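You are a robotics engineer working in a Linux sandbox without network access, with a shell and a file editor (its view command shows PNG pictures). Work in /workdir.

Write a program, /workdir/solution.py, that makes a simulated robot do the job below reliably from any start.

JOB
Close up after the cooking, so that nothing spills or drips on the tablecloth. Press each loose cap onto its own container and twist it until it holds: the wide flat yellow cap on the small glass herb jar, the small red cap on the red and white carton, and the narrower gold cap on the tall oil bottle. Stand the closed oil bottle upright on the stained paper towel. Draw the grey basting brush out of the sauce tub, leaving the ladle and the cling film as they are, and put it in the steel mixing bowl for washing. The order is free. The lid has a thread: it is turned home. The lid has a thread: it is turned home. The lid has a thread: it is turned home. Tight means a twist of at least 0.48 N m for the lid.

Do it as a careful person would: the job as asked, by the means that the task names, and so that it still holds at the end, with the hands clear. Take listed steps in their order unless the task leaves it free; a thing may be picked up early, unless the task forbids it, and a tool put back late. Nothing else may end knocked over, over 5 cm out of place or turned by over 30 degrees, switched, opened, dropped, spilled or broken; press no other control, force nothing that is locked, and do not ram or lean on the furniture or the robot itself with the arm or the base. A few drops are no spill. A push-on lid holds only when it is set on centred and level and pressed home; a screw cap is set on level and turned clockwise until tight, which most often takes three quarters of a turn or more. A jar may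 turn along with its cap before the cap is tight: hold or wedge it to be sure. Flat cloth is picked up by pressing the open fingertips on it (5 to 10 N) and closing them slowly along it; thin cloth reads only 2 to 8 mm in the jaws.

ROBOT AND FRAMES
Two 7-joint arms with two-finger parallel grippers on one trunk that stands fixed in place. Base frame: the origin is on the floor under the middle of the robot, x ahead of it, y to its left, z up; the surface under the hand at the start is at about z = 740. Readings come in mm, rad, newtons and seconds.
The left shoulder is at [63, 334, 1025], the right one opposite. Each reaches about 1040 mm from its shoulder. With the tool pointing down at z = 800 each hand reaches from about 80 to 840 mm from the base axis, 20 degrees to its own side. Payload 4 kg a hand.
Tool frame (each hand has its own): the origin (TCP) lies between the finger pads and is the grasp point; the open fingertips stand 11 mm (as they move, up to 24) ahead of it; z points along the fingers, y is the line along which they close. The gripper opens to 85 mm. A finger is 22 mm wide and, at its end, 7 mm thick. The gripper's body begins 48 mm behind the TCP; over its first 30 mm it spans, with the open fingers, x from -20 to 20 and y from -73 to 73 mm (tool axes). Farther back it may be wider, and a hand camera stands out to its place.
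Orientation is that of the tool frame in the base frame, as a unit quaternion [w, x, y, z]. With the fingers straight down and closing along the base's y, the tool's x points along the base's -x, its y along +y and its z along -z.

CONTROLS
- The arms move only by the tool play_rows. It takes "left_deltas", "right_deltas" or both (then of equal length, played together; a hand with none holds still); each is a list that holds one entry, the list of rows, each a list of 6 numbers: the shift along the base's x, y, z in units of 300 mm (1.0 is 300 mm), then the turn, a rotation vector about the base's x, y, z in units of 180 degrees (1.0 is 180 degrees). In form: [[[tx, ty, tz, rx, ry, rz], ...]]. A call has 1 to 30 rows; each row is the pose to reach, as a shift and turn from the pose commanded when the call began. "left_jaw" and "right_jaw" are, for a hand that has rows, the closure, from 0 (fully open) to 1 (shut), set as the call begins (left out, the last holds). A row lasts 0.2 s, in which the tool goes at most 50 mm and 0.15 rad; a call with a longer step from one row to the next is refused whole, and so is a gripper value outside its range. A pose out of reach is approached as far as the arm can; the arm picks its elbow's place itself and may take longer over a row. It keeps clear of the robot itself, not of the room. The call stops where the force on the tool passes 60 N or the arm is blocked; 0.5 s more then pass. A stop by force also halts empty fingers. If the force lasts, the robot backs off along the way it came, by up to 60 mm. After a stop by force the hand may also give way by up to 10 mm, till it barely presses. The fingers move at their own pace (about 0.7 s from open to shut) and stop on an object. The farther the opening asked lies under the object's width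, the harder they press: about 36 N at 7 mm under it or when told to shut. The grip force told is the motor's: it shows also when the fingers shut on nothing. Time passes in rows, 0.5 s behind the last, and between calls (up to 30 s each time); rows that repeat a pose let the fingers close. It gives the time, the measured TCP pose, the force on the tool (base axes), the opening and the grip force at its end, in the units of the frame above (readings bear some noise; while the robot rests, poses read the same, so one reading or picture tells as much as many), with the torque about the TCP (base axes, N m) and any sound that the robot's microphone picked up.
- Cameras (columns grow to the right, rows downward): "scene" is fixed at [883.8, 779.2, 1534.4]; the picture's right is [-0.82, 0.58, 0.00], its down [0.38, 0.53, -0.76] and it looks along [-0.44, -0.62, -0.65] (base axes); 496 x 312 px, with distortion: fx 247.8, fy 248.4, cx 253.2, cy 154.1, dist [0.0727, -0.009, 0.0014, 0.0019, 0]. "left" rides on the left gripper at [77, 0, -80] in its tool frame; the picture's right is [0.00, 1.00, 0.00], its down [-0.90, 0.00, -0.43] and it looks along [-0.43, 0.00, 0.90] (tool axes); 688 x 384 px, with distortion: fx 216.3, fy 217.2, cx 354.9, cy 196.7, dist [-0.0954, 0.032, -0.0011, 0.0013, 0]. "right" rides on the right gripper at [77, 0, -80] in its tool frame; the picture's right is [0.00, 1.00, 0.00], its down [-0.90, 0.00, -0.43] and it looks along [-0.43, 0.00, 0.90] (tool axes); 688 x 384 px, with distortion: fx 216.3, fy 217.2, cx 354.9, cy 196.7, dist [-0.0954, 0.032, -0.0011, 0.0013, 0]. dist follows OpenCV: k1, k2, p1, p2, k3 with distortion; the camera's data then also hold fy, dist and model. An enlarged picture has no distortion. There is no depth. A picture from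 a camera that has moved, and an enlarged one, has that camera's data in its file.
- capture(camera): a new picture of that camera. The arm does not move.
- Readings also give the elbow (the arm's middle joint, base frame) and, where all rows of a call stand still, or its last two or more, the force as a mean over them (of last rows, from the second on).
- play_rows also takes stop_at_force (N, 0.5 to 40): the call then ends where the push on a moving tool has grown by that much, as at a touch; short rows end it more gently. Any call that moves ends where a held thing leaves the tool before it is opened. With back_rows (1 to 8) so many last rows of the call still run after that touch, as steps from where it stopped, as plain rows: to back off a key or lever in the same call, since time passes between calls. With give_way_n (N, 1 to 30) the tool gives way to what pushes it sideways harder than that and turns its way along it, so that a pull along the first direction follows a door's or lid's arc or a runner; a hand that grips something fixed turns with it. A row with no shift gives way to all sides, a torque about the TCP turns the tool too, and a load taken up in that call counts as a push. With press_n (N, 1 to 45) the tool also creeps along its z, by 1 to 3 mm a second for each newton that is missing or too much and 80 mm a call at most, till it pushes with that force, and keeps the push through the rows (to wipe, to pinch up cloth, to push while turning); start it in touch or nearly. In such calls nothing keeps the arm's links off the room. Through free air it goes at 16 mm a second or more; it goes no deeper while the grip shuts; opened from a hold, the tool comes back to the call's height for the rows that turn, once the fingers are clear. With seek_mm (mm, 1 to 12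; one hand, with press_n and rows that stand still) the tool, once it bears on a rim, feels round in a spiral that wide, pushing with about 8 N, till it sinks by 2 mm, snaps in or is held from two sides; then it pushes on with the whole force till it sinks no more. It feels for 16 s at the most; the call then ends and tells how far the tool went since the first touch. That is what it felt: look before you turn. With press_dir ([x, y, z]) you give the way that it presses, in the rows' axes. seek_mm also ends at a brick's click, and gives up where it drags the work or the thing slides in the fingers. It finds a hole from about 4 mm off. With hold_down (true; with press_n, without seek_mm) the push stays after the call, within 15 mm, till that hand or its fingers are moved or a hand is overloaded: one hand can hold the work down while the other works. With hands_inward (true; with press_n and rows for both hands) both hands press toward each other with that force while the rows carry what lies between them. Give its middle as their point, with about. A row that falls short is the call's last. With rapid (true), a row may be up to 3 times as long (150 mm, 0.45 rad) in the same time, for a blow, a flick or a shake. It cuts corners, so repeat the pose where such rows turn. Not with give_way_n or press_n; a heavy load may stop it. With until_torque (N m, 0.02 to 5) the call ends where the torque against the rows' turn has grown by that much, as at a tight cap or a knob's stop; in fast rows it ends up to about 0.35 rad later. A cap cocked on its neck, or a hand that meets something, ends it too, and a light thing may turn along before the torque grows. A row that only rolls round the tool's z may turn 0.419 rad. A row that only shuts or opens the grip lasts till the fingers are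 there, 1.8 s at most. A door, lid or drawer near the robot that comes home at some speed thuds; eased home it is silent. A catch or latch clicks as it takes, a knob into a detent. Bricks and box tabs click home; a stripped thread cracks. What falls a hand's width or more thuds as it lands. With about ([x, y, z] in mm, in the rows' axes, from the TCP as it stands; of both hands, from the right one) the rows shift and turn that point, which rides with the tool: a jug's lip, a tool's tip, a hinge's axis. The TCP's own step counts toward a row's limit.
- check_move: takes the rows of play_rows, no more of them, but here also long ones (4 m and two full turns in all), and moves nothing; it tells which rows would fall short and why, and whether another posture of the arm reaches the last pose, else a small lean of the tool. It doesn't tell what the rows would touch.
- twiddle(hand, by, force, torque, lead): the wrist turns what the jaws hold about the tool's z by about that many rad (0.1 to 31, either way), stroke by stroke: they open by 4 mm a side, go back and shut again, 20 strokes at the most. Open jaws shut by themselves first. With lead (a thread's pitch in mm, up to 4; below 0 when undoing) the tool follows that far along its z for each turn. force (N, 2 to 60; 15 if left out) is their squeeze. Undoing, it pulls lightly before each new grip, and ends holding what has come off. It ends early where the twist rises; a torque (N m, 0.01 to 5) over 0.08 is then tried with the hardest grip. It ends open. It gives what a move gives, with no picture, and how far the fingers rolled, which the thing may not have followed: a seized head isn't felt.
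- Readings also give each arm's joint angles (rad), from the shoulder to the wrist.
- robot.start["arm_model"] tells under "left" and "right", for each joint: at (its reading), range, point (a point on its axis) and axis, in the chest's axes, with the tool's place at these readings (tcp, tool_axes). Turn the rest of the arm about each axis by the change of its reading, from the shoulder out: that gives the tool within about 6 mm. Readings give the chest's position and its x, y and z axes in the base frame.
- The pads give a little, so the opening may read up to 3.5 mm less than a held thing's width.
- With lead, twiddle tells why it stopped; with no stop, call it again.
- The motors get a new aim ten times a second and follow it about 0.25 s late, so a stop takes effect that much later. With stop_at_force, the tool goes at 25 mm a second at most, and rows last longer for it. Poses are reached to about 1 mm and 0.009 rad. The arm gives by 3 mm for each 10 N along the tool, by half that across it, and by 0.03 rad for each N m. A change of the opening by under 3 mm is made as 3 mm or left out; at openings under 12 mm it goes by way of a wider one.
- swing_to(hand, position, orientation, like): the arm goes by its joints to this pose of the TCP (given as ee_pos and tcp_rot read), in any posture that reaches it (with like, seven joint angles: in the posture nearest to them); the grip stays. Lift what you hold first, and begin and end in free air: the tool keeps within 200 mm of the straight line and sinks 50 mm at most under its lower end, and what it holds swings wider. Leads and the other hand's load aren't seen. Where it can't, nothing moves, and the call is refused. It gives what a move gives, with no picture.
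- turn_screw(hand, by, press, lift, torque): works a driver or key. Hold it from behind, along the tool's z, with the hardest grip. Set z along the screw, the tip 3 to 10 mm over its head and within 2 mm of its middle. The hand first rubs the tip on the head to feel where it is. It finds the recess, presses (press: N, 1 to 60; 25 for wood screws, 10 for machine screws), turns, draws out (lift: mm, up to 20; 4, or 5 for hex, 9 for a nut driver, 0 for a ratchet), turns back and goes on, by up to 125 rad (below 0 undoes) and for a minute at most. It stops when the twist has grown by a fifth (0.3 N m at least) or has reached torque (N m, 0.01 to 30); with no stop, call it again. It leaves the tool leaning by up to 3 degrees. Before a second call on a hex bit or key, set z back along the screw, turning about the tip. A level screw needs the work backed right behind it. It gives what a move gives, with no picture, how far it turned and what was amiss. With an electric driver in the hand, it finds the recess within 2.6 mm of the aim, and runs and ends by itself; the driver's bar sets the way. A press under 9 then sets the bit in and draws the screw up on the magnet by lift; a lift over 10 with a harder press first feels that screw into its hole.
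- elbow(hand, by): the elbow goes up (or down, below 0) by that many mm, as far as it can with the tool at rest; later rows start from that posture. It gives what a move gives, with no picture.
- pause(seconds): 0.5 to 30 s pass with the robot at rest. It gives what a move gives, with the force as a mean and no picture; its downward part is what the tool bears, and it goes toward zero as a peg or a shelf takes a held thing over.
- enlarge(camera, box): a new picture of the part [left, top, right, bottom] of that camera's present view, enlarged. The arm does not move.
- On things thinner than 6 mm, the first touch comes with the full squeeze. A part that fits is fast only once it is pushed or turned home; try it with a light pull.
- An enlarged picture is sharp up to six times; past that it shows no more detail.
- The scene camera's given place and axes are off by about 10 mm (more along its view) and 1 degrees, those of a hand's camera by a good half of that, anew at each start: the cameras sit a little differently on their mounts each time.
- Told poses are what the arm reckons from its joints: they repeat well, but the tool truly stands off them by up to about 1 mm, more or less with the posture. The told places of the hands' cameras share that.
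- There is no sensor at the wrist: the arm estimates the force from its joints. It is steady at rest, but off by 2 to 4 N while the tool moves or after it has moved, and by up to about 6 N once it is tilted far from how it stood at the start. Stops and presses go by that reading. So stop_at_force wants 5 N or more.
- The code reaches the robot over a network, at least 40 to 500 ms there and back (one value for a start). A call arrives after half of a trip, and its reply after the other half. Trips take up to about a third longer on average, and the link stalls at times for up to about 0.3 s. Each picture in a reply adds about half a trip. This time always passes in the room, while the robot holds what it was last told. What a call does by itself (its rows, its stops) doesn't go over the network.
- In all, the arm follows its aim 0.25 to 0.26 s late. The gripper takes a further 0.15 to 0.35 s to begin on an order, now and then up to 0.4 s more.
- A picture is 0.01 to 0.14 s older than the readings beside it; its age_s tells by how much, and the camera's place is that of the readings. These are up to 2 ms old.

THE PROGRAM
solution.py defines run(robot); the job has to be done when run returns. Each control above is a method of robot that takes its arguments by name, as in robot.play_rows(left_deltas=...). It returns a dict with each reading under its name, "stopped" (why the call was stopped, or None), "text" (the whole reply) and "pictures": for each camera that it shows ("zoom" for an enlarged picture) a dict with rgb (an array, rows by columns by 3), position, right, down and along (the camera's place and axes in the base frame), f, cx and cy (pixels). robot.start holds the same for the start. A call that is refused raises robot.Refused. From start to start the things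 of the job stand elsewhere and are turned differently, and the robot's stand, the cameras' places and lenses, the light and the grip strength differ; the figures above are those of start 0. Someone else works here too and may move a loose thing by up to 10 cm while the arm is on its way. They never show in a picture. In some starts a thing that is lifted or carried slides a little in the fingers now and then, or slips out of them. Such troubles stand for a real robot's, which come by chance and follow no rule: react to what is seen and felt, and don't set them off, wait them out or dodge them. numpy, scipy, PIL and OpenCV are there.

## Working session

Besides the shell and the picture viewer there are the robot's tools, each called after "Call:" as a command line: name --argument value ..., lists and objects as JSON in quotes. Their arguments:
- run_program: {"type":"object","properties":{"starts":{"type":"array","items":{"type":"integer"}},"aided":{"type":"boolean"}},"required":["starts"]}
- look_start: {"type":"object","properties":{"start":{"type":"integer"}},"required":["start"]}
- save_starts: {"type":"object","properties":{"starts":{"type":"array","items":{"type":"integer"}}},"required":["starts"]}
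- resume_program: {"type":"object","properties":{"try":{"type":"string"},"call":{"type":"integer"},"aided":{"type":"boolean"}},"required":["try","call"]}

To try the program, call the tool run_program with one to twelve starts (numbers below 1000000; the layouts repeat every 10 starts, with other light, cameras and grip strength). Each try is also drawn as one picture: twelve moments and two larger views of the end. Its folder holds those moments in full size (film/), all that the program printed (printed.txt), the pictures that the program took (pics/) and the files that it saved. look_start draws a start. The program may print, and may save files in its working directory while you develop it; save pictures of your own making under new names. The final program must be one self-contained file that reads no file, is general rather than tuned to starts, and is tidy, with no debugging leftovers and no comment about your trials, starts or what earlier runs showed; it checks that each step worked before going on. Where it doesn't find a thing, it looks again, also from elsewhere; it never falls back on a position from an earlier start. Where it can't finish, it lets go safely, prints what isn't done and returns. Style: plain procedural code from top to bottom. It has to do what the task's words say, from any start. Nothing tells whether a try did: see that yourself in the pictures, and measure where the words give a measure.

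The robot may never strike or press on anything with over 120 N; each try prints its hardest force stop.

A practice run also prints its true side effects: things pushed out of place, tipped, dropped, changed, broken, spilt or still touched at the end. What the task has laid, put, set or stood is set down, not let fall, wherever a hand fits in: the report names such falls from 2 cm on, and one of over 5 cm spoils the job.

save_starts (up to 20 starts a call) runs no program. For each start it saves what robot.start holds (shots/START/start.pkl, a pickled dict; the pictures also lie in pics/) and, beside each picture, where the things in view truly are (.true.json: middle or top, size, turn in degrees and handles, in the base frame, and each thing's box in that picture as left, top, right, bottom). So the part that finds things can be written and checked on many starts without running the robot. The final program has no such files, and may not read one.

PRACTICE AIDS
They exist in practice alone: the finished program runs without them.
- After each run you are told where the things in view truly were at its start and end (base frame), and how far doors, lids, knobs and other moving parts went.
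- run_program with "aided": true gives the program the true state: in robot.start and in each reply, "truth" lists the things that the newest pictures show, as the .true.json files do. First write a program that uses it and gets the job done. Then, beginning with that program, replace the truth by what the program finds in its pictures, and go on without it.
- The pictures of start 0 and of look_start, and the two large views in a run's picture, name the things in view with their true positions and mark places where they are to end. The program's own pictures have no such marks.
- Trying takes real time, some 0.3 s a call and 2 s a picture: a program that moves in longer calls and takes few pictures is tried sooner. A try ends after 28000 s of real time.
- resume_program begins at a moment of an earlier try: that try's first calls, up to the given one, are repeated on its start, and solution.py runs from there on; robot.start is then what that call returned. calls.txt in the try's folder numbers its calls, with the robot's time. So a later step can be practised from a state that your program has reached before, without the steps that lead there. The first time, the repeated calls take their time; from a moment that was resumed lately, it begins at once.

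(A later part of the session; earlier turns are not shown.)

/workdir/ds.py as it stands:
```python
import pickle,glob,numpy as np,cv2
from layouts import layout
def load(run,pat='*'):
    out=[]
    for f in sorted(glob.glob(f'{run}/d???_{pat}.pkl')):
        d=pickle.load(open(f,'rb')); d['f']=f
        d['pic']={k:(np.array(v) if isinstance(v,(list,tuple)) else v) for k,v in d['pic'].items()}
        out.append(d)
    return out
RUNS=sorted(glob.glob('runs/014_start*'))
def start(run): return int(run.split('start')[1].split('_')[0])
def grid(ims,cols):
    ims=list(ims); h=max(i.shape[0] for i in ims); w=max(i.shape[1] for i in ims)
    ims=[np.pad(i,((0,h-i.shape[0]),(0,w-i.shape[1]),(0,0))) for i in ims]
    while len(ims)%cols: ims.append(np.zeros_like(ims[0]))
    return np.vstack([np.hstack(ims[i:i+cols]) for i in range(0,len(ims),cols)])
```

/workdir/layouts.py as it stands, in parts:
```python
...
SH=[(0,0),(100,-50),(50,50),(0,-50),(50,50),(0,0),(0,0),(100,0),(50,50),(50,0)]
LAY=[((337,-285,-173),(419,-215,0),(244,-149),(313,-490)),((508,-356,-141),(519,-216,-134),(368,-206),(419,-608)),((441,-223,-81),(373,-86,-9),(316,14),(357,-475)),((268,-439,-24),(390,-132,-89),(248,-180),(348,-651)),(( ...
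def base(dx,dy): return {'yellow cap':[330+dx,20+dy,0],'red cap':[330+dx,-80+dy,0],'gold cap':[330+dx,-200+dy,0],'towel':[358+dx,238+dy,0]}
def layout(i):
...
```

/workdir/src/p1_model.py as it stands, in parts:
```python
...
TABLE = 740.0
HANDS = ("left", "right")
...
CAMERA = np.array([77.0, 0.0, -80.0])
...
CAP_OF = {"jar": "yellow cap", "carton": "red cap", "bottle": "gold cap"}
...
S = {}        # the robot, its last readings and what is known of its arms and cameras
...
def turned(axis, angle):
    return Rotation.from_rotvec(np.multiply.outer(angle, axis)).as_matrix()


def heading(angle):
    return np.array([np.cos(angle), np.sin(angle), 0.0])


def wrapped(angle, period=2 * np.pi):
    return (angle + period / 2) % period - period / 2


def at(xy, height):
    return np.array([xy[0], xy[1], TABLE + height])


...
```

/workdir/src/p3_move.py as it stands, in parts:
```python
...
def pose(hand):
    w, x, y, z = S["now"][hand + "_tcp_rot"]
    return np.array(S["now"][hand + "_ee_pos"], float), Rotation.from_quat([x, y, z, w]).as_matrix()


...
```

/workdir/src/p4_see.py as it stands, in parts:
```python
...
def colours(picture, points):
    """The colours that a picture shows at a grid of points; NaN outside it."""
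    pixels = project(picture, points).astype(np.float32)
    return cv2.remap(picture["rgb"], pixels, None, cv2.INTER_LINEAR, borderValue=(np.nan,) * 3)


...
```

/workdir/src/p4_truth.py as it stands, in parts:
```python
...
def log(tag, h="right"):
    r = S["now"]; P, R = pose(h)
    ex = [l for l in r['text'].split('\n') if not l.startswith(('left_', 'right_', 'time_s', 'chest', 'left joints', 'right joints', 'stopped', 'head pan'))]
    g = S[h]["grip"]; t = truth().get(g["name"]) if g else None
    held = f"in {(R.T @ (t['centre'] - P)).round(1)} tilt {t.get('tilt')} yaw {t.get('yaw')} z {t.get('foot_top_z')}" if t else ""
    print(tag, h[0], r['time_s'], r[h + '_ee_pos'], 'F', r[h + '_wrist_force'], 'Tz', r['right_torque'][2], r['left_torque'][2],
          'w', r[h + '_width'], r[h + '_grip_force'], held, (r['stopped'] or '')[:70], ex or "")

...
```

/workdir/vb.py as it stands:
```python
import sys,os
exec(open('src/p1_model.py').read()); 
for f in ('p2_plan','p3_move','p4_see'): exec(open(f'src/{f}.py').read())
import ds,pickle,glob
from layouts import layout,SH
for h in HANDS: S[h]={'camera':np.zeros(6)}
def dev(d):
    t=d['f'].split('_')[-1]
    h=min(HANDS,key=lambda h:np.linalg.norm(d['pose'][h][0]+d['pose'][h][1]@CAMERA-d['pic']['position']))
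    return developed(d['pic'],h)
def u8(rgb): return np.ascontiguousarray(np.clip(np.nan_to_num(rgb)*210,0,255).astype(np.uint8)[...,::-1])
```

View /workdir/v/a.png

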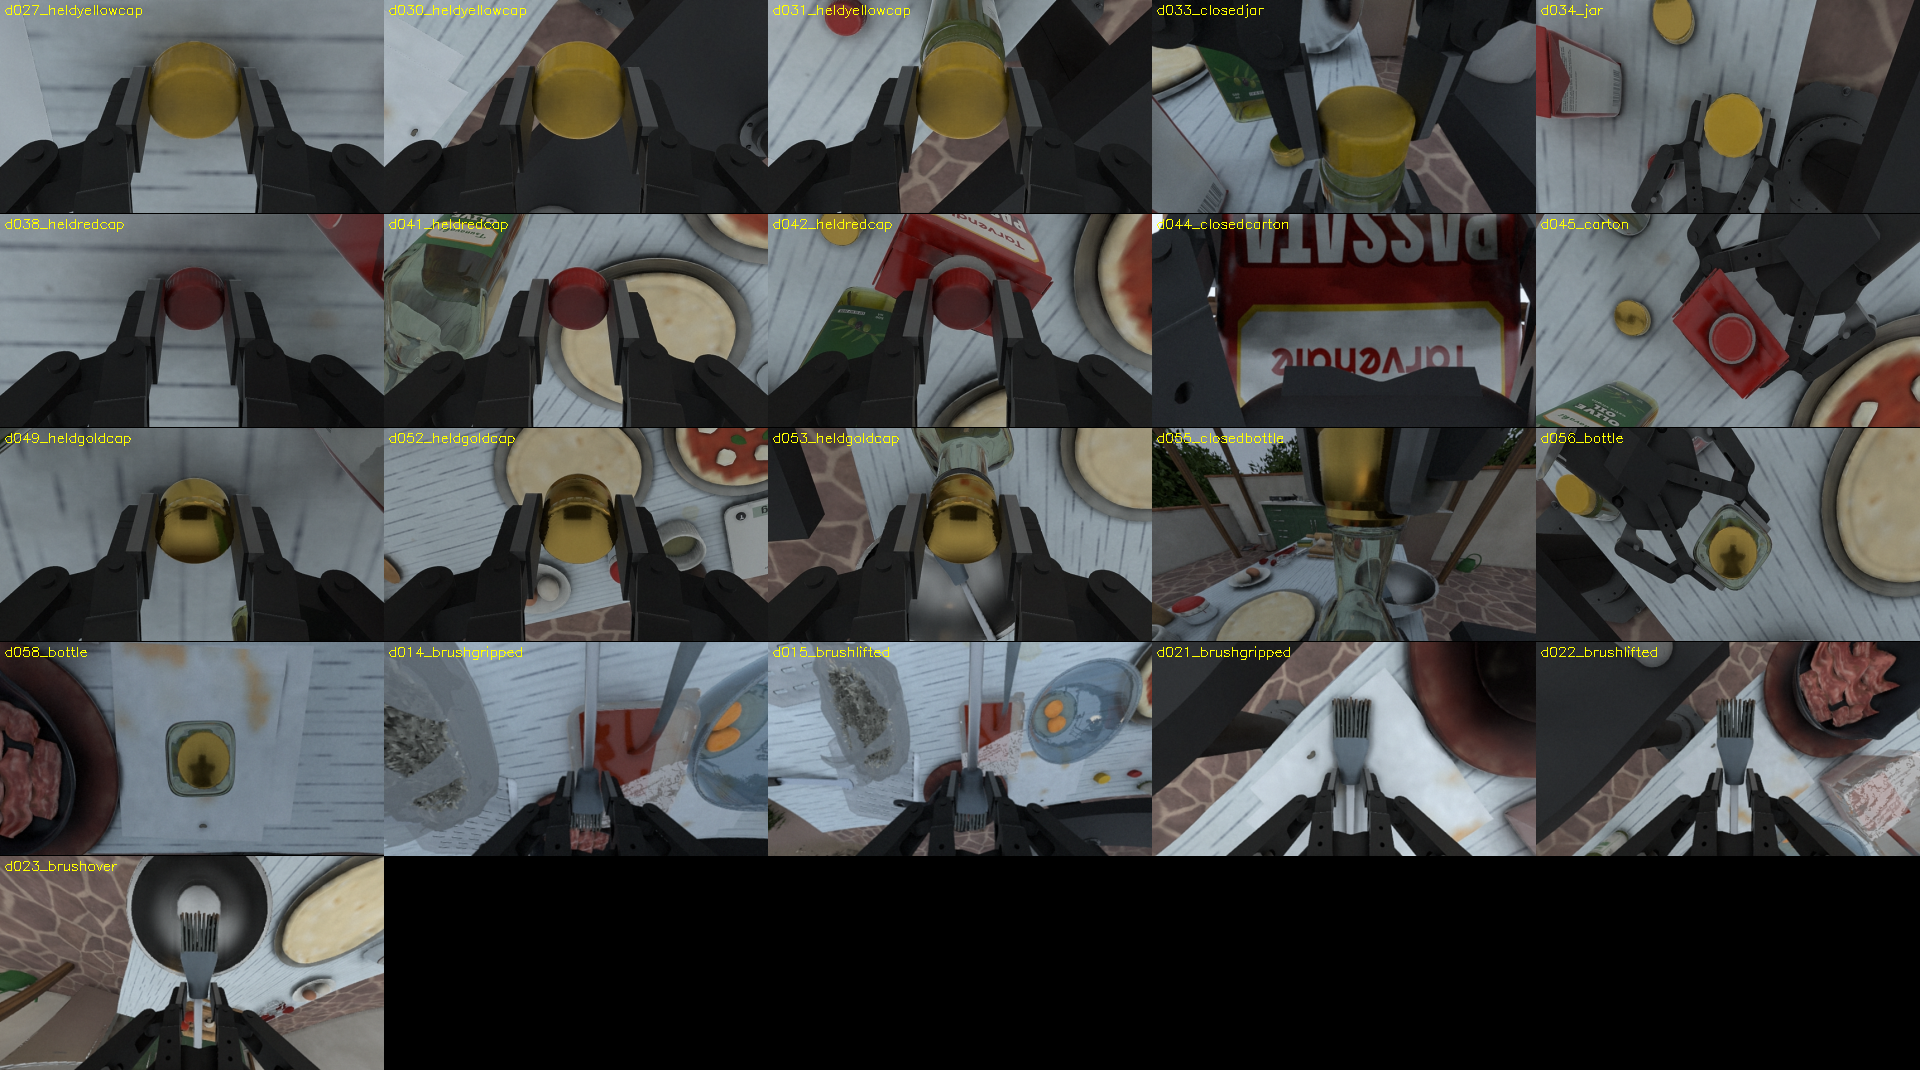

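```bash
cd /workdir && cat > t1.py <<'E'
from vb import *
def white(p):
    rgb=np.asarray(p['rgb'],np.float32); least=cv2.blur(rgb,(5,5)).min(2); lo,hi=np.percentile(least,(80,96))
    return np.median(rgb[(least>=lo)&(least<=hi)],axis=0)
for r in ds.RUNS[:4]:
    D=ds.load(r); o=[]
    for d in D[2:5]+D[11:]:
        w=white(d['pic']); o.append(f"{w[1]:.0f}/{np.log(w[0]/w[1]):.2f}/{np.log(w[1]/w[2]):.2f}")
    print(' '.join(o))
for s in range(0,20,3):
    st=pickle.load(open(f'shots/{s}/start.pkl','rb')); S['now']=st
    for h in HANDS:
        p=st['pictures'][h]; P,R=pose(h); print(s,h,(R.T@(p['position']-P)).round(1),(R.T@p['along']).round(3),p['f'],p['cx'],p['rgb'].shape,end=' | ')
    print()
ims=[]
for r in ds.RUNS[:6]:
    d=ds.load(r,'brushzleft')[0]; t=d['truth']['brush']; p=dev(d); yaw=np.radians(t['yaw'])
    neck=np.array(t['centre'])-48*heading(yaw); neck[2]=844
    u,v=np.arange(-100,100,.5),np.arange(-40,40,.5)
    c=colours(p,neck+u[None,:,None]*heading(yaw)+v[:,None,None]*heading(yaw+np.pi/2)); ims.append(u8(c))
    for a,b in ((-80,-50),(-35,-5),(20,50)):
        m=np.nanmedian(c[(abs(v)<4)][:,(u>a)&(u<b)].reshape(-1,3),0); l=np.log(m+.05); print(np.round([l[0]-l[1],l[1]-l[2],m.mean()],2),end=' ')
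    print()
for r in ('runs/013_start0','runs/013_start8','runs/013_start14'):
  for d in ds.load(r,'brushzright'):
    t=d['truth']['brush']; p=dev(d); yaw=np.radians(t['yaw'])
    neck=np.array(t['centre'])-48*heading(yaw); neck[2]=749
    c=colours(p,neck+u[None,:,None]*heading(yaw)+v[:,None,None]*heading(yaw+np.pi/2)); ims.append(u8(c))
    for a,b in ((-80,-50),(-35,-5),(20,50)):
        m=np.nanmedian(c[(abs(v)<4)][:,(u>a)&(u<b)].reshape(-1,3),0); l=np.log(m+.05); print(np.round([l[0]-l[1],l[1]-l[2],m.mean()],2),end=' ')
    print(t['foot_top_z'],t['tilt'])
cv2.imwrite('v/a.png',ds.grid(ims,3))
E
python3 t1.py
```

```text
155/-0.02/-0.01 144/-0.02/-0.01 150/-0.03/-0.01 122/-0.02/-0.01 128/-0.03/-0.01 127/-0.02/-0.01 123/-0.02/-0.01 121/-0.03/-0.01 122/-0.02/-0.01 117/-0.03/-0.01 122/-0.02/-0.01 120/-0.02/-0.01 144/-0.02/-0.01
206/-0.05/-0.00 202/-0.06/-0.01 209/-0.06/-0.01 161/-0.06/-0.01 177/-0.06/-0.01 176/-0.06/-0.01 164/-0.07/-0.01 178/-0.06/-0.01 157/-0.07/-0.01 173/-0.06/-0.01 159/-0.06/-0.01 166/-0.06/-0.01 202/-0.06/-0.01
176/-0.06/-0.06 160/-0.06/-0.07 157/-0.07/-0.06 133/-0.08/-0.07 129/-0.07/-0.07 131/-0.08/-0.07 142/-0.07/-0.07 137/-0.07/-0.07 113/-0.07/-0.07 133/-0.08/-0.07 127/-0.07/-0.07 135/-0.08/-0.07 151/-0.07/-0.06
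167/-0.09/-0.07 165/-0.09/-0.07 161/-0.09/-0.07 132/-0.10/-0.07 142/-0.10/-0.07 140/-0.11/-0.08 138/-0.10/-0.07 130/-0.11/-0.07 134/-0.10/-0.08 143/-0.10/-0.07 146/-0.10/-0.07 126/-0.11/-0.08 154/-0.10/-0.07
0 left [ 76.7  -0.2 -79.2] [-0.429  0.002  0.903] 216.3 354.9 (384, 688, 3) | 0 right [ 77.1   0.1 -78.6] [-0.428  0.002  0.904] 216.3 354.9 (384, 688, 3) | 
3 left [ 77.   -0.3 -79.5] [-0.43   0.002  0.903] 216.3 354.9 (384, 688, 3) | 3 right [ 76.5   0.2 -79.1] [-0.43   0.001  0.903] 216.3 354.9 (384, 688, 3) | 
6 left [ 76.5   0.2 -79.5] [-0.43  -0.001  0.903] 216.3 354.9 (384, 688, 3) | 6 right [ 76.8   0.7 -78.9] [-0.43   0.     0.903] 216.3 354.9 (384, 688, 3) | 
9 left [ 76.9   0.1 -79.2] [-0.431 -0.001  0.902] 216.3 354.9 (384, 688, 3) | 9 right [ 76.9  -0.7 -78.5] [-0.43  -0.001  0.903] 216.3 354.9 (384, 688, 3) | 
12 left [ 77.3  -0.4 -79. ] [-0.43   0.001  0.903] 216.3 354.9 (384, 688, 3) | 12 right [ 76.3  -0.2 -78.9] [-0.43   0.     0.903] 216.3 354.9 (384, 688, 3) | 
15 left [ 77.    0.2 -78.9] [-0.43  -0.     0.903] 216.3 354.9 (384, 688, 3) | 15 right [ 77.2  -0.4 -78.8] [-0.43   0.001  0.903] 216.3 354.9 (384, 688, 3) | 
18 left [ 77.6  -0.1 -79.3] [-0.43   0.001  0.903] 216.3 354.9 (384, 688, 3) | 18 right [ 76.6  -0.2 -79. ] [-0.429 -0.001  0.903] 216.3 354.9 (384, 688, 3) | 
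[-0.01  0.06  0.16] [-0.05 -0.05  0.63] [0.05 0.04 0.67] 
[-0.03  0.04  0.28] [-0.06 -0.05  0.63] [ 0.02 -0.    0.88] 
[0.01 0.06 0.17] [-0.07 -0.05  0.6 ] [ 0.01 -0.01  0.85] 
[0.01 0.06 0.34] [-0.08 -0.06  0.62] [ 0.01 -0.01  0.84] 
[-0.03  0.03  0.31] [-0.08 -0.05  0.6 ] [ 0.01 -0.    0.85] 
[-0.05  0.06  0.18] [-0.08 -0.05  0.6 ] [ 0.01 -0.01  0.86] 
[-0.06  0.01  0.18] [-0.08 -0.05  0.56] [ 0.01 -0.01  0.68] [739.0, 760.0] 1
[-0.04  0.03  0.4 ] [-0.08 -0.06  0.55] [ 0.   -0.01  0.68] [739.0, 760.0] 1
[-0.08  0.01  0.12] [-0.08 -0.06  0.55] [-0.   -0.01  0.69] [739.0, 760.0] 1
[0.07 0.07 0.36] [-0.08 -0.06  0.57] [ 0.01 -0.02  0.71] [739.0, 760.0] 1
[-0.07  0.05  0.21] [-0.08 -0.06  0.55] [ 0.   -0.01  0.71] [738.0, 760.0] 1
[-0.04  0.05  0.19] [-0.07 -0.06  0.56] [ 0.01 -0.01  0.7 ] [738.0, 760.0] 1
```

View /workdir/v/a.png

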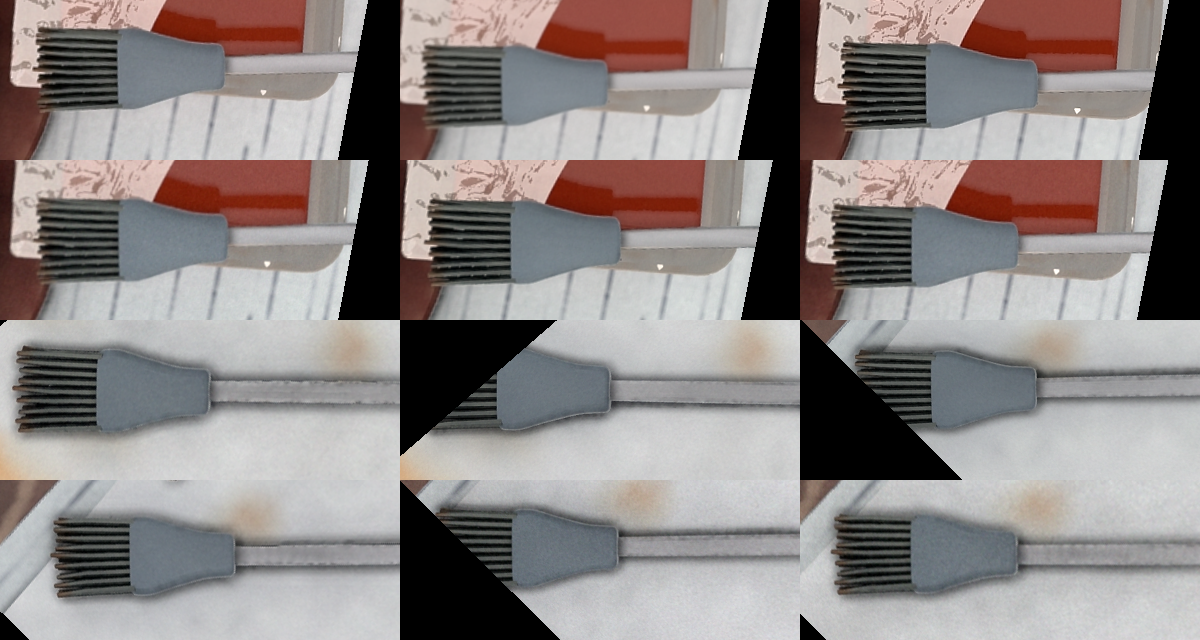

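```bash
cd /workdir && cat > src/p4_see.py <<'E'


# ---------------------------------------------------------------- reading pictures

def lens_pose(picture):
    """Place and axes (right, down, along) of the camera, with its mount's measured error taken out."""
    axes = np.array([picture["right"], picture["down"], picture["along"]], float).T
    error = S[picture["hand"]]["camera"]
    return picture["position"] + axes @ error[:3], axes @ turned(error[3:], 1.0)


def project(picture, points):
    place, axes = lens_pose(picture)
    seen = (np.asarray(points, float) - place) @ axes
    x, y = (seen[..., k] / np.maximum(seen[..., 2], 1.0) for k in range(2))
    if picture.get("dist") is not None:
        k1, k2, p1, p2, _ = picture["dist"]
        r2 = np.minimum(x * x + y * y, 4.0)
        gain = 1 + k1 * r2 + k2 * r2 * r2
        x, y = x * gain + 2 * p1 * x * y + p2 * (r2 + 2 * x * x), y * gain + p1 * (r2 + 2 * y * y) + 2 * p2 * x * y
    return np.stack([picture["cx"] + picture["f"] * x, picture["cy"] + picture.get("fy", picture["f"]) * y], -1)


def on_level(picture, pixel, height):
    """Where the ray through a pixel of an enlarged picture is that high over the table."""
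    place, axes = lens_pose(picture)
    ray = axes @ [pixel[0] - picture["cx"], pixel[1] - picture["cy"], picture["f"]]
    return (place + ray * (TABLE + height - place[2]) / ray[2])[:2]


def developed(picture, hand):
    """The picture with its colours as shares of the tablecloth's white."""
    rgb = np.asarray(picture["rgb"], np.float32)
    least = cv2.blur(rgb, (5, 5)).min(2)
    low, high = np.percentile(least, (80, 96))
    white = np.median(rgb[(least >= low) & (least <= high)], axis=0)
    cast = S[hand].setdefault("cast", white / white.mean())
    return dict(picture, hand=hand, rgb=rgb / (cast * white.mean()))


def colours(picture, points):
    """The colours that a picture shows at a grid of points; NaN outside it."""
    pixels = project(picture, points).astype(np.float32)
    return cv2.remap(picture["rgb"], pixels, None, cv2.INTER_LINEAR, borderValue=(np.nan,) * 3)


def ramp(values, zero, one):
    return np.clip((values - zero) / (one - zero), 0, 1)


def likeness(rgb, kind):
    """How much colours look like a kind of surface, from 0 to 1."""
    logs = np.log(rgb + 0.05)
    red, yellow, light = logs[..., 0] - logs[..., 1], logs[..., 1] - logs[..., 2], rgb.mean(-1)
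    if kind == "red":
        return ramp(red, 0.3, 0.6) * ramp(yellow, 0.3, 0.18)
    if kind == "yellow":
        return ramp(yellow, 0.25, 0.5) * ramp(red, 0.06, 0.13) * ramp(red, 0.45, 0.35)
    if kind == "herbs":
        return ramp(yellow, 0.12, 0.3) * ramp(red, 0.06, -0.01)
    if kind == "glass":
        return ramp(yellow - red, 0.0, 0.08) * ramp(light, 0.85, 0.65) * ramp(red, 0.16, 0.1)
    if kind == "slate":
        return ramp(red + yellow, -0.03, -0.1) * ramp(light, 0.9, 0.75) * ramp(light, 0.25, 0.4)
    if kind == "paper":
        return ramp(rgb[..., 0], 0.8, 1.15)
    if kind == "light":
        return light
    plain = ramp(np.hypot(red, yellow), 0.22, 0.12)
    return plain * (ramp(light, 0.5, 0.75) if kind == "white" else ramp(light, 0.7, 0.4))


def level_map(pictures, xs, ys, height, kind):
    """The likeness on a level grid, as a mean over the pictures in which steep views count most."""
    points = np.stack(np.broadcast_arrays(xs[:, None], ys, TABLE + height), -1)
    total, weights = 0.0, 1e-3
    for picture in pictures:
        like = likeness(colours(picture, points), kind)
        rays = picture["position"] - points
        weight = np.isfinite(like) * (rays[..., 2] / np.linalg.norm(rays, axis=-1)) ** 2
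        total, weights = total + weight * np.nan_to_num(like), weights + weight
    return (total / weights).astype(np.float32)


def stencil(bands, reach, yaw):
    """Weights on a square grid that take the mean over each band round a core of the thing."""
    u = reach[:, None] * np.cos(yaw) + reach * np.sin(yaw)
    v = reach * np.cos(yaw) - reach[:, None] * np.sin(yaw)
    total = 0.0
    for (middle, long, wide, taper), inner, outer, weight in bands:
        a, b = np.abs(u - middle) - long, np.abs(v) - wide - taper * (u - middle)
        distance = np.hypot(np.maximum(a, 0), np.maximum(b, 0)) + np.minimum(np.maximum(a, b), 0)
        step = reach[1] - reach[0]
        band = ramp(distance, inner - step / 2, inner + step / 2) * ramp(distance, outer + step / 2, outer - step / 2)
        total = total + weight * band / band.sum()
    return total.astype(np.float32)


def search(pictures, marks, low, high, step, yaws=(0.0,), rises=(0.0,), allowed=None):
    """The best fit of a thing's marks between two corners on the table: [x, y, yaw], rise and score."""
    size = max(np.hypot(abs(core[0]) + core[1], core[2]) + outer for _, _, core, _, outer, _ in marks)
    rim = int(size / step) + 1
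    wide_xs, wide_ys = (low[k] + step * np.arange(-rim, int((high[k] - low[k]) / step) + rim + 1) for k in range(2))
    xs, ys = wide_xs[rim:-rim], wide_ys[rim:-rim]
    barred = 0.0 if allowed is None else 9.0 * ~allowed(xs, ys)
    layers = sorted({mark[:2] for mark in marks})
    maps = {rise: [level_map(pictures, wide_xs, wide_ys, height + rise, kind) for height, kind in layers] for rise in rises}
    best = None
    for yaw in yaws:
        stencils = [stencil([mark[2:] for mark in marks if mark[:2] == layer], step * np.arange(-rim, rim + 1), yaw)
                    for layer in layers]
        for rise in rises:
            scores = sum(cv2.matchTemplate(a, b, cv2.TM_CCORR) for a, b in zip(maps[rise], stencils)) - barred
            if best is None or scores.max() > best[0].max():
                best = scores, yaw, rise
    scores, yaw, rise = best
    i, j = np.unravel_index(scores.argmax(), scores.shape)
    hill = np.maximum(scores - scores[i, j] + 0.06, 0) * (np.hypot(xs[:, None] - xs[i], ys - ys[j]) < 10 * step)
    return [hill.sum(1) @ xs / hill.sum(), hill.sum(0) @ ys / hill.sum(), yaw], rise, float(scores[i, j])


def search_near(pictures, marks, place, reach, step, **options):
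    return search(pictures, marks, np.subtract(place[:2], reach), np.add(place[:2], reach), step, **options)


# A mark is a band that should look like a kind of surface (or, with a weight below 0, should not):
# height, kind, core, inner and outer distance from the core, weight. A core is a point or a level
# quadrangle: its middle along the thing, half length, half width and taper.
POINT = (0, 0, 0, 0)


def spot(height, kind, radius, inner, outer, core=POINT):
    return [(height, kind, core, -200, radius, 1.0), (height, kind, core, inner, outer, -1.0)]


def border(height, kind, radius, band, weight=1.0, core=POINT):
    return [(height, kind, core, radius - band, radius, weight), (height, kind, core, radius, radius + band, -weight)]


FROM_AFAR = {
    "bottle": [(height, "glass", POINT, -1, radius, 1 / 6)
               for height, radius in ((20, 24), (80, 24), (140, 24), (190, 24), (240, 10), (275, 10))],
    "carton": [(121, "red", POINT, 17, 24, 1.0), (121, "red", POINT, 52, 64, -1.0)],
    "jar": spot(66, "herbs", 10, 26, 36) + spot(106, "yellow", 16, 26, 36),
    "bowl": [(110, "dark", POINT, 70, 106, 1.0), (110, "dark", POINT, 118, 140, -1.0)],
    "yellow cap": spot(18, "yellow", 17, 24, 32),
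    "gold cap": spot(20, "yellow", 13, 20, 28),
    "red cap": spot(11, "red", 10, 18, 28),
}
FROM_NEAR = {
    "bottle": border(288, "light", 10.3, 2, 0.9) + border(268, "light", 8.3, 2, -0.9),
    "carton": border(122, "red", 15.8, 3, -1.0),
    "jar": border(88, "herbs", 12.5, 2),
    "bowl": border(110, "dark", 109, 8),
    "yellow cap": border(18, "yellow", 18.8, 3),
    "gold cap": border(20, "yellow", 15.6, 3),
    "red cap": border(11, "red", 12.8, 3),
}
CAPPED = {
    "bottle": border(294, "yellow", 15.8, 3),
    "carton": [(138, "red", POINT, 10, 12.5, 0.7), (122, "red", POINT, 14.6, 15.8, -0.7),
               (122, "red", POINT, 17, 22, 0.3), (122, "red", POINT, 47, 52, -0.3)],
    "jar": border(106, "yellow", 19, 3),
}
OUTLINES = {"bottle": border(195, "white", 11, 3, -1.0, (0, 20, 20, 0)), "carton": border(121, "red", 0, 4, 1.0, (0, 37, 23.5, 0))}
TOWEL = spot(0, "paper", 0, 0, 40, (0, 125, 114, 0))
BRISTLES, HEAD = (-64, 20, 19, 0), (-17, 26, 16, -0.19)
BRUSH = border(0, "slate", 0, 7, 0.6, HEAD) + border(0, "dark", 0, 7, 0.4, BRISTLES)
E
cat > vb.py <<'E'
import sys,os
for f in ('p1_model','p2_plan','p3_move','p4_see'): exec(open(f'src/{f}.py').read())
import ds,pickle,glob,time
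from layouts import layout,SH
def reset():
    for h in HANDS: S[h]={'camera':np.zeros(6)}
reset()
def dev(d):
    h=min(HANDS,key=lambda h:np.linalg.norm(d['pose'][h][0]+d['pose'][h][1]@CAMERA-d['pic']['position']))
    return developed(d['pic'],h)
def u8(rgb): return np.ascontiguousarray(np.clip(np.nan_to_num(rgb)*210,0,255).astype(np.uint8)[...,::-1])
def level_grid(xs,ys,z): return np.stack(np.broadcast_arrays(xs[:,None],ys[None],z),-1)
def calib(P,xy):
    h=P[0]['hand']; S[h]['camera']=np.zeros(6)
    px=[project(p,at(search_near([p],FROM_NEAR['yellow cap'],xy,30,.4)[0],18)) for p in P]
    def res(v):
        S[h]['camera']=v[:6]*[1,1,1,.002,.002,.002]
        return np.r_[np.concatenate([(on_level(p,u,18)-v[6:])/.3 for p,u in zip(P,px)]),v[:6]/4]
    f=least_squares(res,np.r_[np.zeros(6),xy]); r=res(f.x)
    return f.x,np.abs(r[:-6]).max()*.3
E
cat > t2.py <<'E'
from vb import *
for r in ds.RUNS:
    reset()
    T=layout(ds.start(r)%10); dx,dy=SH[ds.start(r)%10]
    D=ds.load(r,'survey*'); P=[dev(d) for d in D]
    t0=time.time(); out=[]
    xs=np.arange(100,500,2.); w=np.median(level_map(P,xs,np.arange(-700,300,10.),0,'white'),axis=1)
    e=xs[np.argmax(np.cumsum(.5-w))]; out.append(f"edge {e-215-dx:.0f}")
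    pl,_,s=search(P,TOWEL,(e+100,-100),(e+250,500),4); out.append(f"tow {(np.array(pl[:2])-T['towel'][:2]).round()} {s:.2f}")
    found=[]
    for n,m in FROM_AFAR.items():
        def allowed(xs,ys):
            ok=np.ones((len(xs),len(ys)),bool)
            for (x,y),rad in found: ok&=np.hypot(xs[:,None]-x,ys-y)>rad
            return ok
        a=search(P,m,(e+10,-850),(e+330,dy+(100 if n=='bowl' else 370)),4,allowed=allowed)
        found.append((a[0][:2],{'bowl':110,'bottle':38,'carton':32}.get(n,30)))
        found.append((a[0][:2],45))
        b=search(P,m,(e+10,-850),(e+330,dy+(100 if n=='bowl' else 370)),4,allowed=allowed); found.pop()
        out.append(f"{n[:3]} {np.hypot(*np.subtract(a[0],T[n])[:2]):2.0f} {a[2]:.2f}/{b[2]:.2f}")
    t1=time.time()
    pl,z,s=search(P,BRUSH,(e,-850),(e+520,650),4,yaws=np.radians(np.arange(0,360,15)),rises=(12,45,75,105))
    t=D[0]['truth']['brush']; yaw=np.radians(t['yaw']); neck=np.array(t['centre'])-48*heading(yaw)
    out.append(f"brush {(pl[:2]-neck[:2]).round()} {np.degrees(wrapped(pl[2]-yaw)):.0f} {z} {s:.2f}")
    print(ds.start(r),'|'.join(out),round(t1-t0,1),round(time.time()-t1,1))
E
export OMP_NUM_THREADS=1; python3 t2.py
```

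```text
20 edge -1|tow [ -5. -12.] 0.40|bot 11 0.80/0.56|car  5 0.69/0.25|jar  8 0.81/0.25|bow  6 0.81/0.13|yel  4 0.89/0.55|gol  3 0.69/0.16|red  3 0.83/0.43|brush [ -1. -10.] -4 105 0.51 0.3 0.3
21 edge -3|tow [-11.   6.] 0.40|bot  8 0.77/0.43|car  3 0.67/0.27|jar  5 0.75/0.25|bow  6 0.85/0.11|yel  4 0.74/0.61|gol  4 0.75/0.28|red  4 0.72/0.32|brush [-6.  2.] -4 105 0.48 0.3 0.3
22 edge 11|tow [ 2. -3.] 0.39|bot  6 0.72/0.42|car  9 0.58/0.26|jar  6 0.88/0.23|bow 14 0.82/0.12|yel  9 0.92/0.50|gol 11 0.61/0.22|red 72 0.35/0.35|brush [10.  0.] -4 105 0.51 0.3 0.3
23 edge -1|tow [-7. -1.] 0.38|bot  3 0.67/0.40|car  7 0.69/0.23|jar  6 0.75/0.24|bow  7 0.81/0.14|yel  3 0.87/0.70|gol  5 0.87/0.14|red  4 0.85/0.27|brush [ 3. -4.] -4 105 0.48 0.3 0.3
24 edge 11|tow [-4. -3.] 0.44|bot 10 0.80/0.53|car  8 0.57/0.23|jar  9 0.75/0.23|bow 14 0.86/0.12|yel  5 0.76/0.46|gol 10 0.61/0.25|red  6 0.63/0.39|brush [-1. -3.] -4 105 0.57 0.4 0.3
25 edge 7|tow [-1.  6.] 0.46|bot  7 0.72/0.45|car 11 0.67/0.29|jar 11 0.85/0.29|bow  9 0.86/0.13|yel 11 0.91/0.66|gol 11 0.81/0.19|red 11 0.89/0.32|brush [1. 4.] -4 105 0.48 0.3 0.3
26 edge -1|tow [-8. -5.] 0.43|bot  5 0.74/0.47|car  4 0.80/0.26|jar  3 0.82/0.24|bow 11 0.87/0.11|yel  2 0.89/0.53|gol  4 0.63/0.18|red  2 0.84/0.45|brush [-0.  0.] -4 105 0.46 0.3 0.3
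27 edge -3|tow [-5. -3.] 0.40|bot 11 0.78/0.44|car  3 0.58/0.23|jar  3 0.70/0.25|bow 17 0.77/0.11|yel  4 0.64/0.56|gol  4 0.62/0.18|red  3 0.62/0.41|brush [10.  4.] -4 105 0.46 0.3 0.3
28 edge 3|tow [-5. -5.] 0.40|bot  5 0.74/0.45|car  4 0.50/0.19|jar  5 0.71/0.25|bow  3 0.86/0.11|yel  6 0.56/0.51|gol  5 0.60/0.25|red  7 0.52/0.32|brush [-2. -2.] -4 105 0.45 0.4 0.3
29 edge 5|tow [-5. -4.] 0.38|bot  6 0.74/0.51|car  6 0.64/0.25|jar  2 0.60/0.23|bow  9 0.88/0.13|yel  2 0.86/0.38|gol  7 0.51/0.22|red  4 0.58/0.34|brush [ 1. -8.] -4 105 0.52 0.3 0.3
31 edge 9|tow [-0.  3.] 0.40|bot  7 0.73/0.44|car 11 0.72/0.28|jar  9 0.90/0.24|bow 13 0.85/0.11|yel  8 0.95/0.76|gol  9 0.92/0.12|red  9 0.98/0.31|brush [15. -4.] -4 105 0.49 0.3 0.3
33 edge 1|tow [-9. -1.] 0.42|bot  8 0.66/0.36|car  5 0.60/0.27|jar  5 0.78/0.24|bow 10 0.82/0.13|yel  6 0.79/0.64|gol  6 0.75/0.18|red  6 0.78/0.28|brush [-11.  -1.] -4 105 0.42 0.3 0.3
```

```bash
cd /workdir && cat > t3.py <<'E'
from vb import *
def fine_brush(P,neck,yaw):
    pl,z,s=search_near(P,BRUSH,neck,24,2,yaws=yaw+np.radians(np.arange(-20,21,5)),rises=neck[2]-TABLE+np.arange(-24,25,6))
    return search_near(P,BRUSH,pl,4,.8,yaws=pl[2]+np.radians(np.arange(-4,5,2)),rises=z+np.arange(-6,7,1.5))
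for r in ds.RUNS:
    reset(); [dev(d) for d in ds.load(r,'survey*')]
    T=layout(ds.start(r)%10); out=[]
    for h in HANDS: calib([dev(d) for d in ds.load(r,'calib'+h)],T['yellow cap'][:2])
    D=ds.load(r,'brushzleft'); t=D[0]['truth']['brush']; yaw=np.radians(t['yaw']); neck=np.array(t['centre'])-48*heading(yaw)
    t0=time.time()
    pl,z,s=fine_brush([dev(d) for d in D],neck+[9,-7,0],yaw+.1)
    out.append(f"brush {(pl[:2]-neck[:2]).round(1)} {np.degrees(wrapped(pl[2]-yaw)):.0f} {z} {s:.2f} t{time.time()-t0:.1f}")
    t0=time.time()
    for n in CAP_OF:
        p=dev(ds.load(r,n)[0]); a=search_near([p],FROM_NEAR[n],T[n],45,.4); b=search_near([p],CAPPED[n],T[n],45,.4)
        o=f"{n[:3]} {np.hypot(*np.subtract(a[0],T[n])[:2]):.1f} {a[2]:.2f}/{b[2]:.2f}"
        if n in OUTLINES:
            per=np.pi if n=='carton' else np.pi/2
            c=search_near([p],OUTLINES[n],a[0],1,1,yaws=np.arange(0,per,.03)); o+=f" y{np.degrees(wrapped(c[0][2]-T[n][2],per)):.0f} {c[2]:.2f}"
        out.append(o)
    p=dev(ds.load(r,'bowl')[0]); a=search_near([p],FROM_NEAR['bowl'],T['bowl'],45,1.5); out.append(f"bowl {np.subtract(a[0],T['bowl'])[:2].round()} {a[2]:.2f}")
    out.append("%.2f"%search_near([p],spot(40,'slate',11,32,42),T['bowl'],70,2)[2])
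    out.append("g-as-y %.2f"%search_near([dev(ds.load(r,'goldcap')[0])],FROM_NEAR['yellow cap'],T['gold cap'],45,.4)[2])
    out.append("y-as-g %.2f"%search_near([dev(ds.load(r,'calibright')[1])],FROM_NEAR['gold cap'],T['yellow cap'],45,.4)[2])
    print(ds.start(r),'|'.join(out),round(time.time()-t0,1))
for r in ('runs/013_start0','runs/013_start8','runs/013_start14'):
    reset(); [dev(d) for d in ds.load(r,'survey*')[:2]]; T=layout(ds.start(r)%10); out=[]
    D=ds.load(r,'brushzright'); t=D[0]['truth']['brush']; yaw=np.radians(t['yaw']); neck=np.array(t['centre'])-48*heading(yaw)
    pl,z,s=fine_brush([dev(d) for d in D],neck+[9,-7,0],yaw+.1)
    out.append(f"brush {(pl[:2]-neck[:2]).round(1)} {np.degrees(wrapped(pl[2]-yaw)):.0f} {z} {s:.2f}")
    p=dev(ds.load(r,'inbowl')[0]); out.append("inbowl %.2f"%search_near([p],spot(40,'slate',11,32,42),T['bowl'],70,2)[2]+" bowl %.2f"%search_near([p],FROM_NEAR['bowl'],T['bowl'],45,1.5)[2])
    for n in CAP_OF:
      for d in ds.load(r,n):
        p=dev(d); t=d['truth'][n]; c=t['centre']; a=search_near([p],FROM_NEAR[n],c,45,.4); b=search_near([p],CAPPED[n],c,45,.4)
        o=f"{n[:3]} {np.hypot(*np.subtract(b[0],c)[:2]):.0f} {a[2]:.2f}/{b[2]:.2f}"
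        if n in OUTLINES:
            per=np.pi if n=='carton' else np.pi/2
            cc=search_near([p],OUTLINES[n],max(a,b,key=lambda v:v[2])[0],1,1,yaws=np.arange(0,per,.03)); o+=f" y{np.degrees(wrapped(cc[0][2]-np.radians(t['yaw']),per)):.0f} {cc[2]:.2f}"
        out.append(o)
    print('|'.join(out))
E
export OMP_NUM_THREADS=1; python3 t3.py
```

```text
20 brush [0.1 1.1] 1 100.0 0.69 t0.4|jar 0.7 0.91/0.04|car 0.5 0.88/0.30 y2 0.69|bot 0.9 1.00/0.12 y2 0.36|bowl [4. 0.] 0.55|0.00|g-as-y 0.28|y-as-g 0.38 0.3
21 brush [-1.7  2.5] 1 94.0 0.73 t0.4|jar 0.7 0.87/0.16|car 1.4 0.81/0.30 y-1 0.73|bot 0.4 0.94/0.12 y1 0.41|bowl [ 1. -0.] 0.63|0.00|g-as-y 0.30|y-as-g 0.36 0.3
22 brush [-1.3  2.3] 1 110.5 0.71 t0.4|jar 0.8 0.90/0.16|car 0.8 0.91/0.29 y-1 0.70|bot 0.8 0.60/0.12 y1 0.33|bowl [ 5. -0.] 0.49|0.00|g-as-y 0.29|y-as-g 0.38 0.3
23 brush [-0.8  1.5] 1 104.5 0.73 t0.4|jar 0.8 0.68/0.05|car 0.8 0.70/0.30 y0 0.76|bot 0.7 0.89/0.00 y-1 0.40|bowl [2. 0.] 0.75|0.00|g-as-y 0.32|y-as-g 0.34 0.3
24 brush [-0.2  1.1] 1 106.0 0.70 t0.4|jar 0.4 0.92/0.05|car 0.6 0.92/0.28 y-0 0.66|bot 0.2 1.07/0.12 y-0 0.31|bowl [ 5. -0.] 0.45|0.00|g-as-y 0.28|y-as-g 0.39 0.3
25 brush [-1.5  1.8] 1 97.0 0.70 t0.4|jar 0.9 0.79/0.06|car 0.6 0.68/0.30 y0 0.76|bot 0.7 0.88/0.14 y0 0.45|bowl [1. 1.] 0.69|0.00|g-as-y 0.32|y-as-g 0.34 0.3
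26 brush [-1.6  1.5] 1 110.5 0.71 t0.4|jar 0.2 0.92/0.00|car 0.3 0.92/0.30 y0 0.69|bot 0.4 1.21/0.12 y1 0.38|bowl [3. 1.] 0.52|0.00|g-as-y 0.29|y-as-g 0.38 0.3
27 brush [-0.7  2.4] 1 104.5 0.68 t0.4|jar 0.3 0.75/0.01|car 0.4 0.91/0.27 y-3 0.52|bot 0.5 0.93/0.11 y-10 0.28|bowl [-6. -1.] 0.38|0.00|g-as-y 0.25|y-as-g 0.43 0.3
28 brush [-1.4  2.9] 1 92.5 0.71 t0.4|jar 0.4 0.92/0.15|car 0.6 0.91/0.30 y2 0.70|bot 0.8 1.02/0.12 y1 0.35|bowl [ 4. -0.] 0.52|0.00|g-as-y 0.28|y-as-g 0.38 0.3
29 brush [-0.3  2.2] 1 107.5 0.71 t0.4|jar 0.8 0.91/0.15|car 1.0 0.90/0.30 y2 0.67|bot 0.7 1.03/0.12 y1 0.40|bowl [5. 1.] 0.51|0.00|g-as-y 0.28|y-as-g 0.38 0.3
31 brush [-0.5  2.7] 1 106.0 0.72 t0.4|jar 0.6 0.87/0.17|car 0.8 0.88/0.30 y2 0.72|bot 0.8 0.86/0.12 y1 0.43|bowl [2. 1.] 0.56|0.00|g-as-y 0.29|y-as-g 0.37 0.3
33 brush [-1.9  1.5] 1 95.5 0.71 t0.4|jar 1.3 0.91/0.09|car 1.0 0.87/0.30 y-2 0.71|bot 0.6 1.10/0.01 y-2 0.31|bowl [ 4. -0.] 0.56|0.00|g-as-y 0.28|y-as-g 0.37 0.3
brush [1.1 7.9] 1 12.0 0.72|inbowl 1.00 bowl 0.60|jar 53 0.80/0.08|jar 5 0.01/0.93|car 5 0.80/0.30 y0 0.73|car 5 0.44/0.99 y2 0.75|bot 39 0.90/0.12 y-0 0.49|bot 59 0.76/0.01 y-0 0.55|bot 4 0.88/0.01 y-0 0.52|bot 4 0.28/0.91 y1 0.37|bot 3 0.18/0.57 y-9 0.27
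brush [ 2.  -6.8] 1 -3.0 0.71|inbowl 1.00 bowl 0.35|jar 32 0.70/0.13|jar 8 0.01/0.46|car 29 0.79/0.27 y7 0.43|car 8 0.68/0.42 y-6 0.41|bot 8 0.95/0.04 y-13 0.23|bot 8 0.21/0.52 y12 0.16|bot 7 0.16/0.83 y-0 0.47
brush [-5.9 -0.9] 1 -3.0 0.70|inbowl 1.00 bowl 0.32|jar 61 0.64/0.15|jar 7 0.01/0.44|car 28 0.77/0.28 y-5 0.42|car 28 0.77/0.29 y-4 0.41|car 13 0.77/0.28 y-5 0.41|car 4 0.67/0.41 y6 0.38|car 6 0.69/0.43 y6 0.41|car 6 0.69/0.45 y-4 0.43|bot 42 0.95/0.11 y-12 0.22|bot 44 0.94/0.11 y13 0.22|bot 11 0.92/0.01 y2 0.27|bot 5 0.19/0.47 y14 0.13|bot 7 0.19/0.92 y2 0.58
```

```bash
cd /workdir && cat > t1.py <<'E'
from vb import *
def radius(p,xy):
    c=search_near([p],FROM_NEAR['yellow cap'],xy,30,.4)[0]
    a,r=np.linspace(0,2*np.pi,90,endpoint=False),np.arange(12,26,.1)
    pts=np.stack([c[0]+np.cos(a)[:,None]*r,c[1]+np.sin(a)[:,None]*r,np.full((90,len(r)),758.)],-1)
    return 12+np.median(likeness(colours(p,pts),'yellow').sum(1))*.1, p['position'][2]-758
for r in ds.RUNS:
    reset(); [dev(d) for d in ds.load(r,'survey*')]
    T=layout(ds.start(r)%10); out=[]
    for h in HANDS:
        out.append(' '.join("%.2f@%.0f"%radius(dev(d),T['yellow cap']) for d in ds.load(r,'calib'+h)))
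    print(ds.start(r),' | '.join(out))
E
python3 t1.py
```

```text
20 18.88@398 18.68@200 18.68@199 18.94@400 | 18.86@399 18.56@198 18.59@199 18.83@399
21 18.71@399 18.31@200 18.30@200 18.68@399 | 18.95@399 18.93@199 18.89@199 18.93@400
22 19.39@399 19.71@199 19.74@199 19.43@400 | 18.73@398 18.38@199 18.40@199 18.70@398
23 19.08@399 19.10@199 19.10@199 19.13@400 | 19.14@398 19.24@200 19.25@199 19.14@399
24 19.16@399 19.24@199 19.24@199 19.18@399 | 18.72@399 18.38@198 18.39@198 18.70@399
25 18.75@398 18.44@199 18.40@199 18.74@400 | 19.28@399 19.38@198 19.37@199 19.26@399
26 19.35@399 19.63@199 19.62@200 19.35@399 | 18.77@398 18.53@199 18.49@199 18.78@400
27 19.13@399 19.15@200 19.13@200 19.16@399 | 18.37@398 17.77@200 17.73@199 18.39@399
28 18.53@398 18.00@199 18.01@200 18.56@399 | 18.80@399 18.52@199 18.53@200 18.78@399
29 19.20@399 19.37@199 19.36@199 19.24@399 | 18.81@398 18.56@199 18.53@199 18.79@399
31 19.23@398 19.33@199 19.37@199 19.23@399 | 18.86@399 18.65@199 18.67@199 18.83@399
33 18.74@399 18.36@200 18.35@199 18.72@399 | 18.89@399 18.66@199 18.61@199 18.86@399
```

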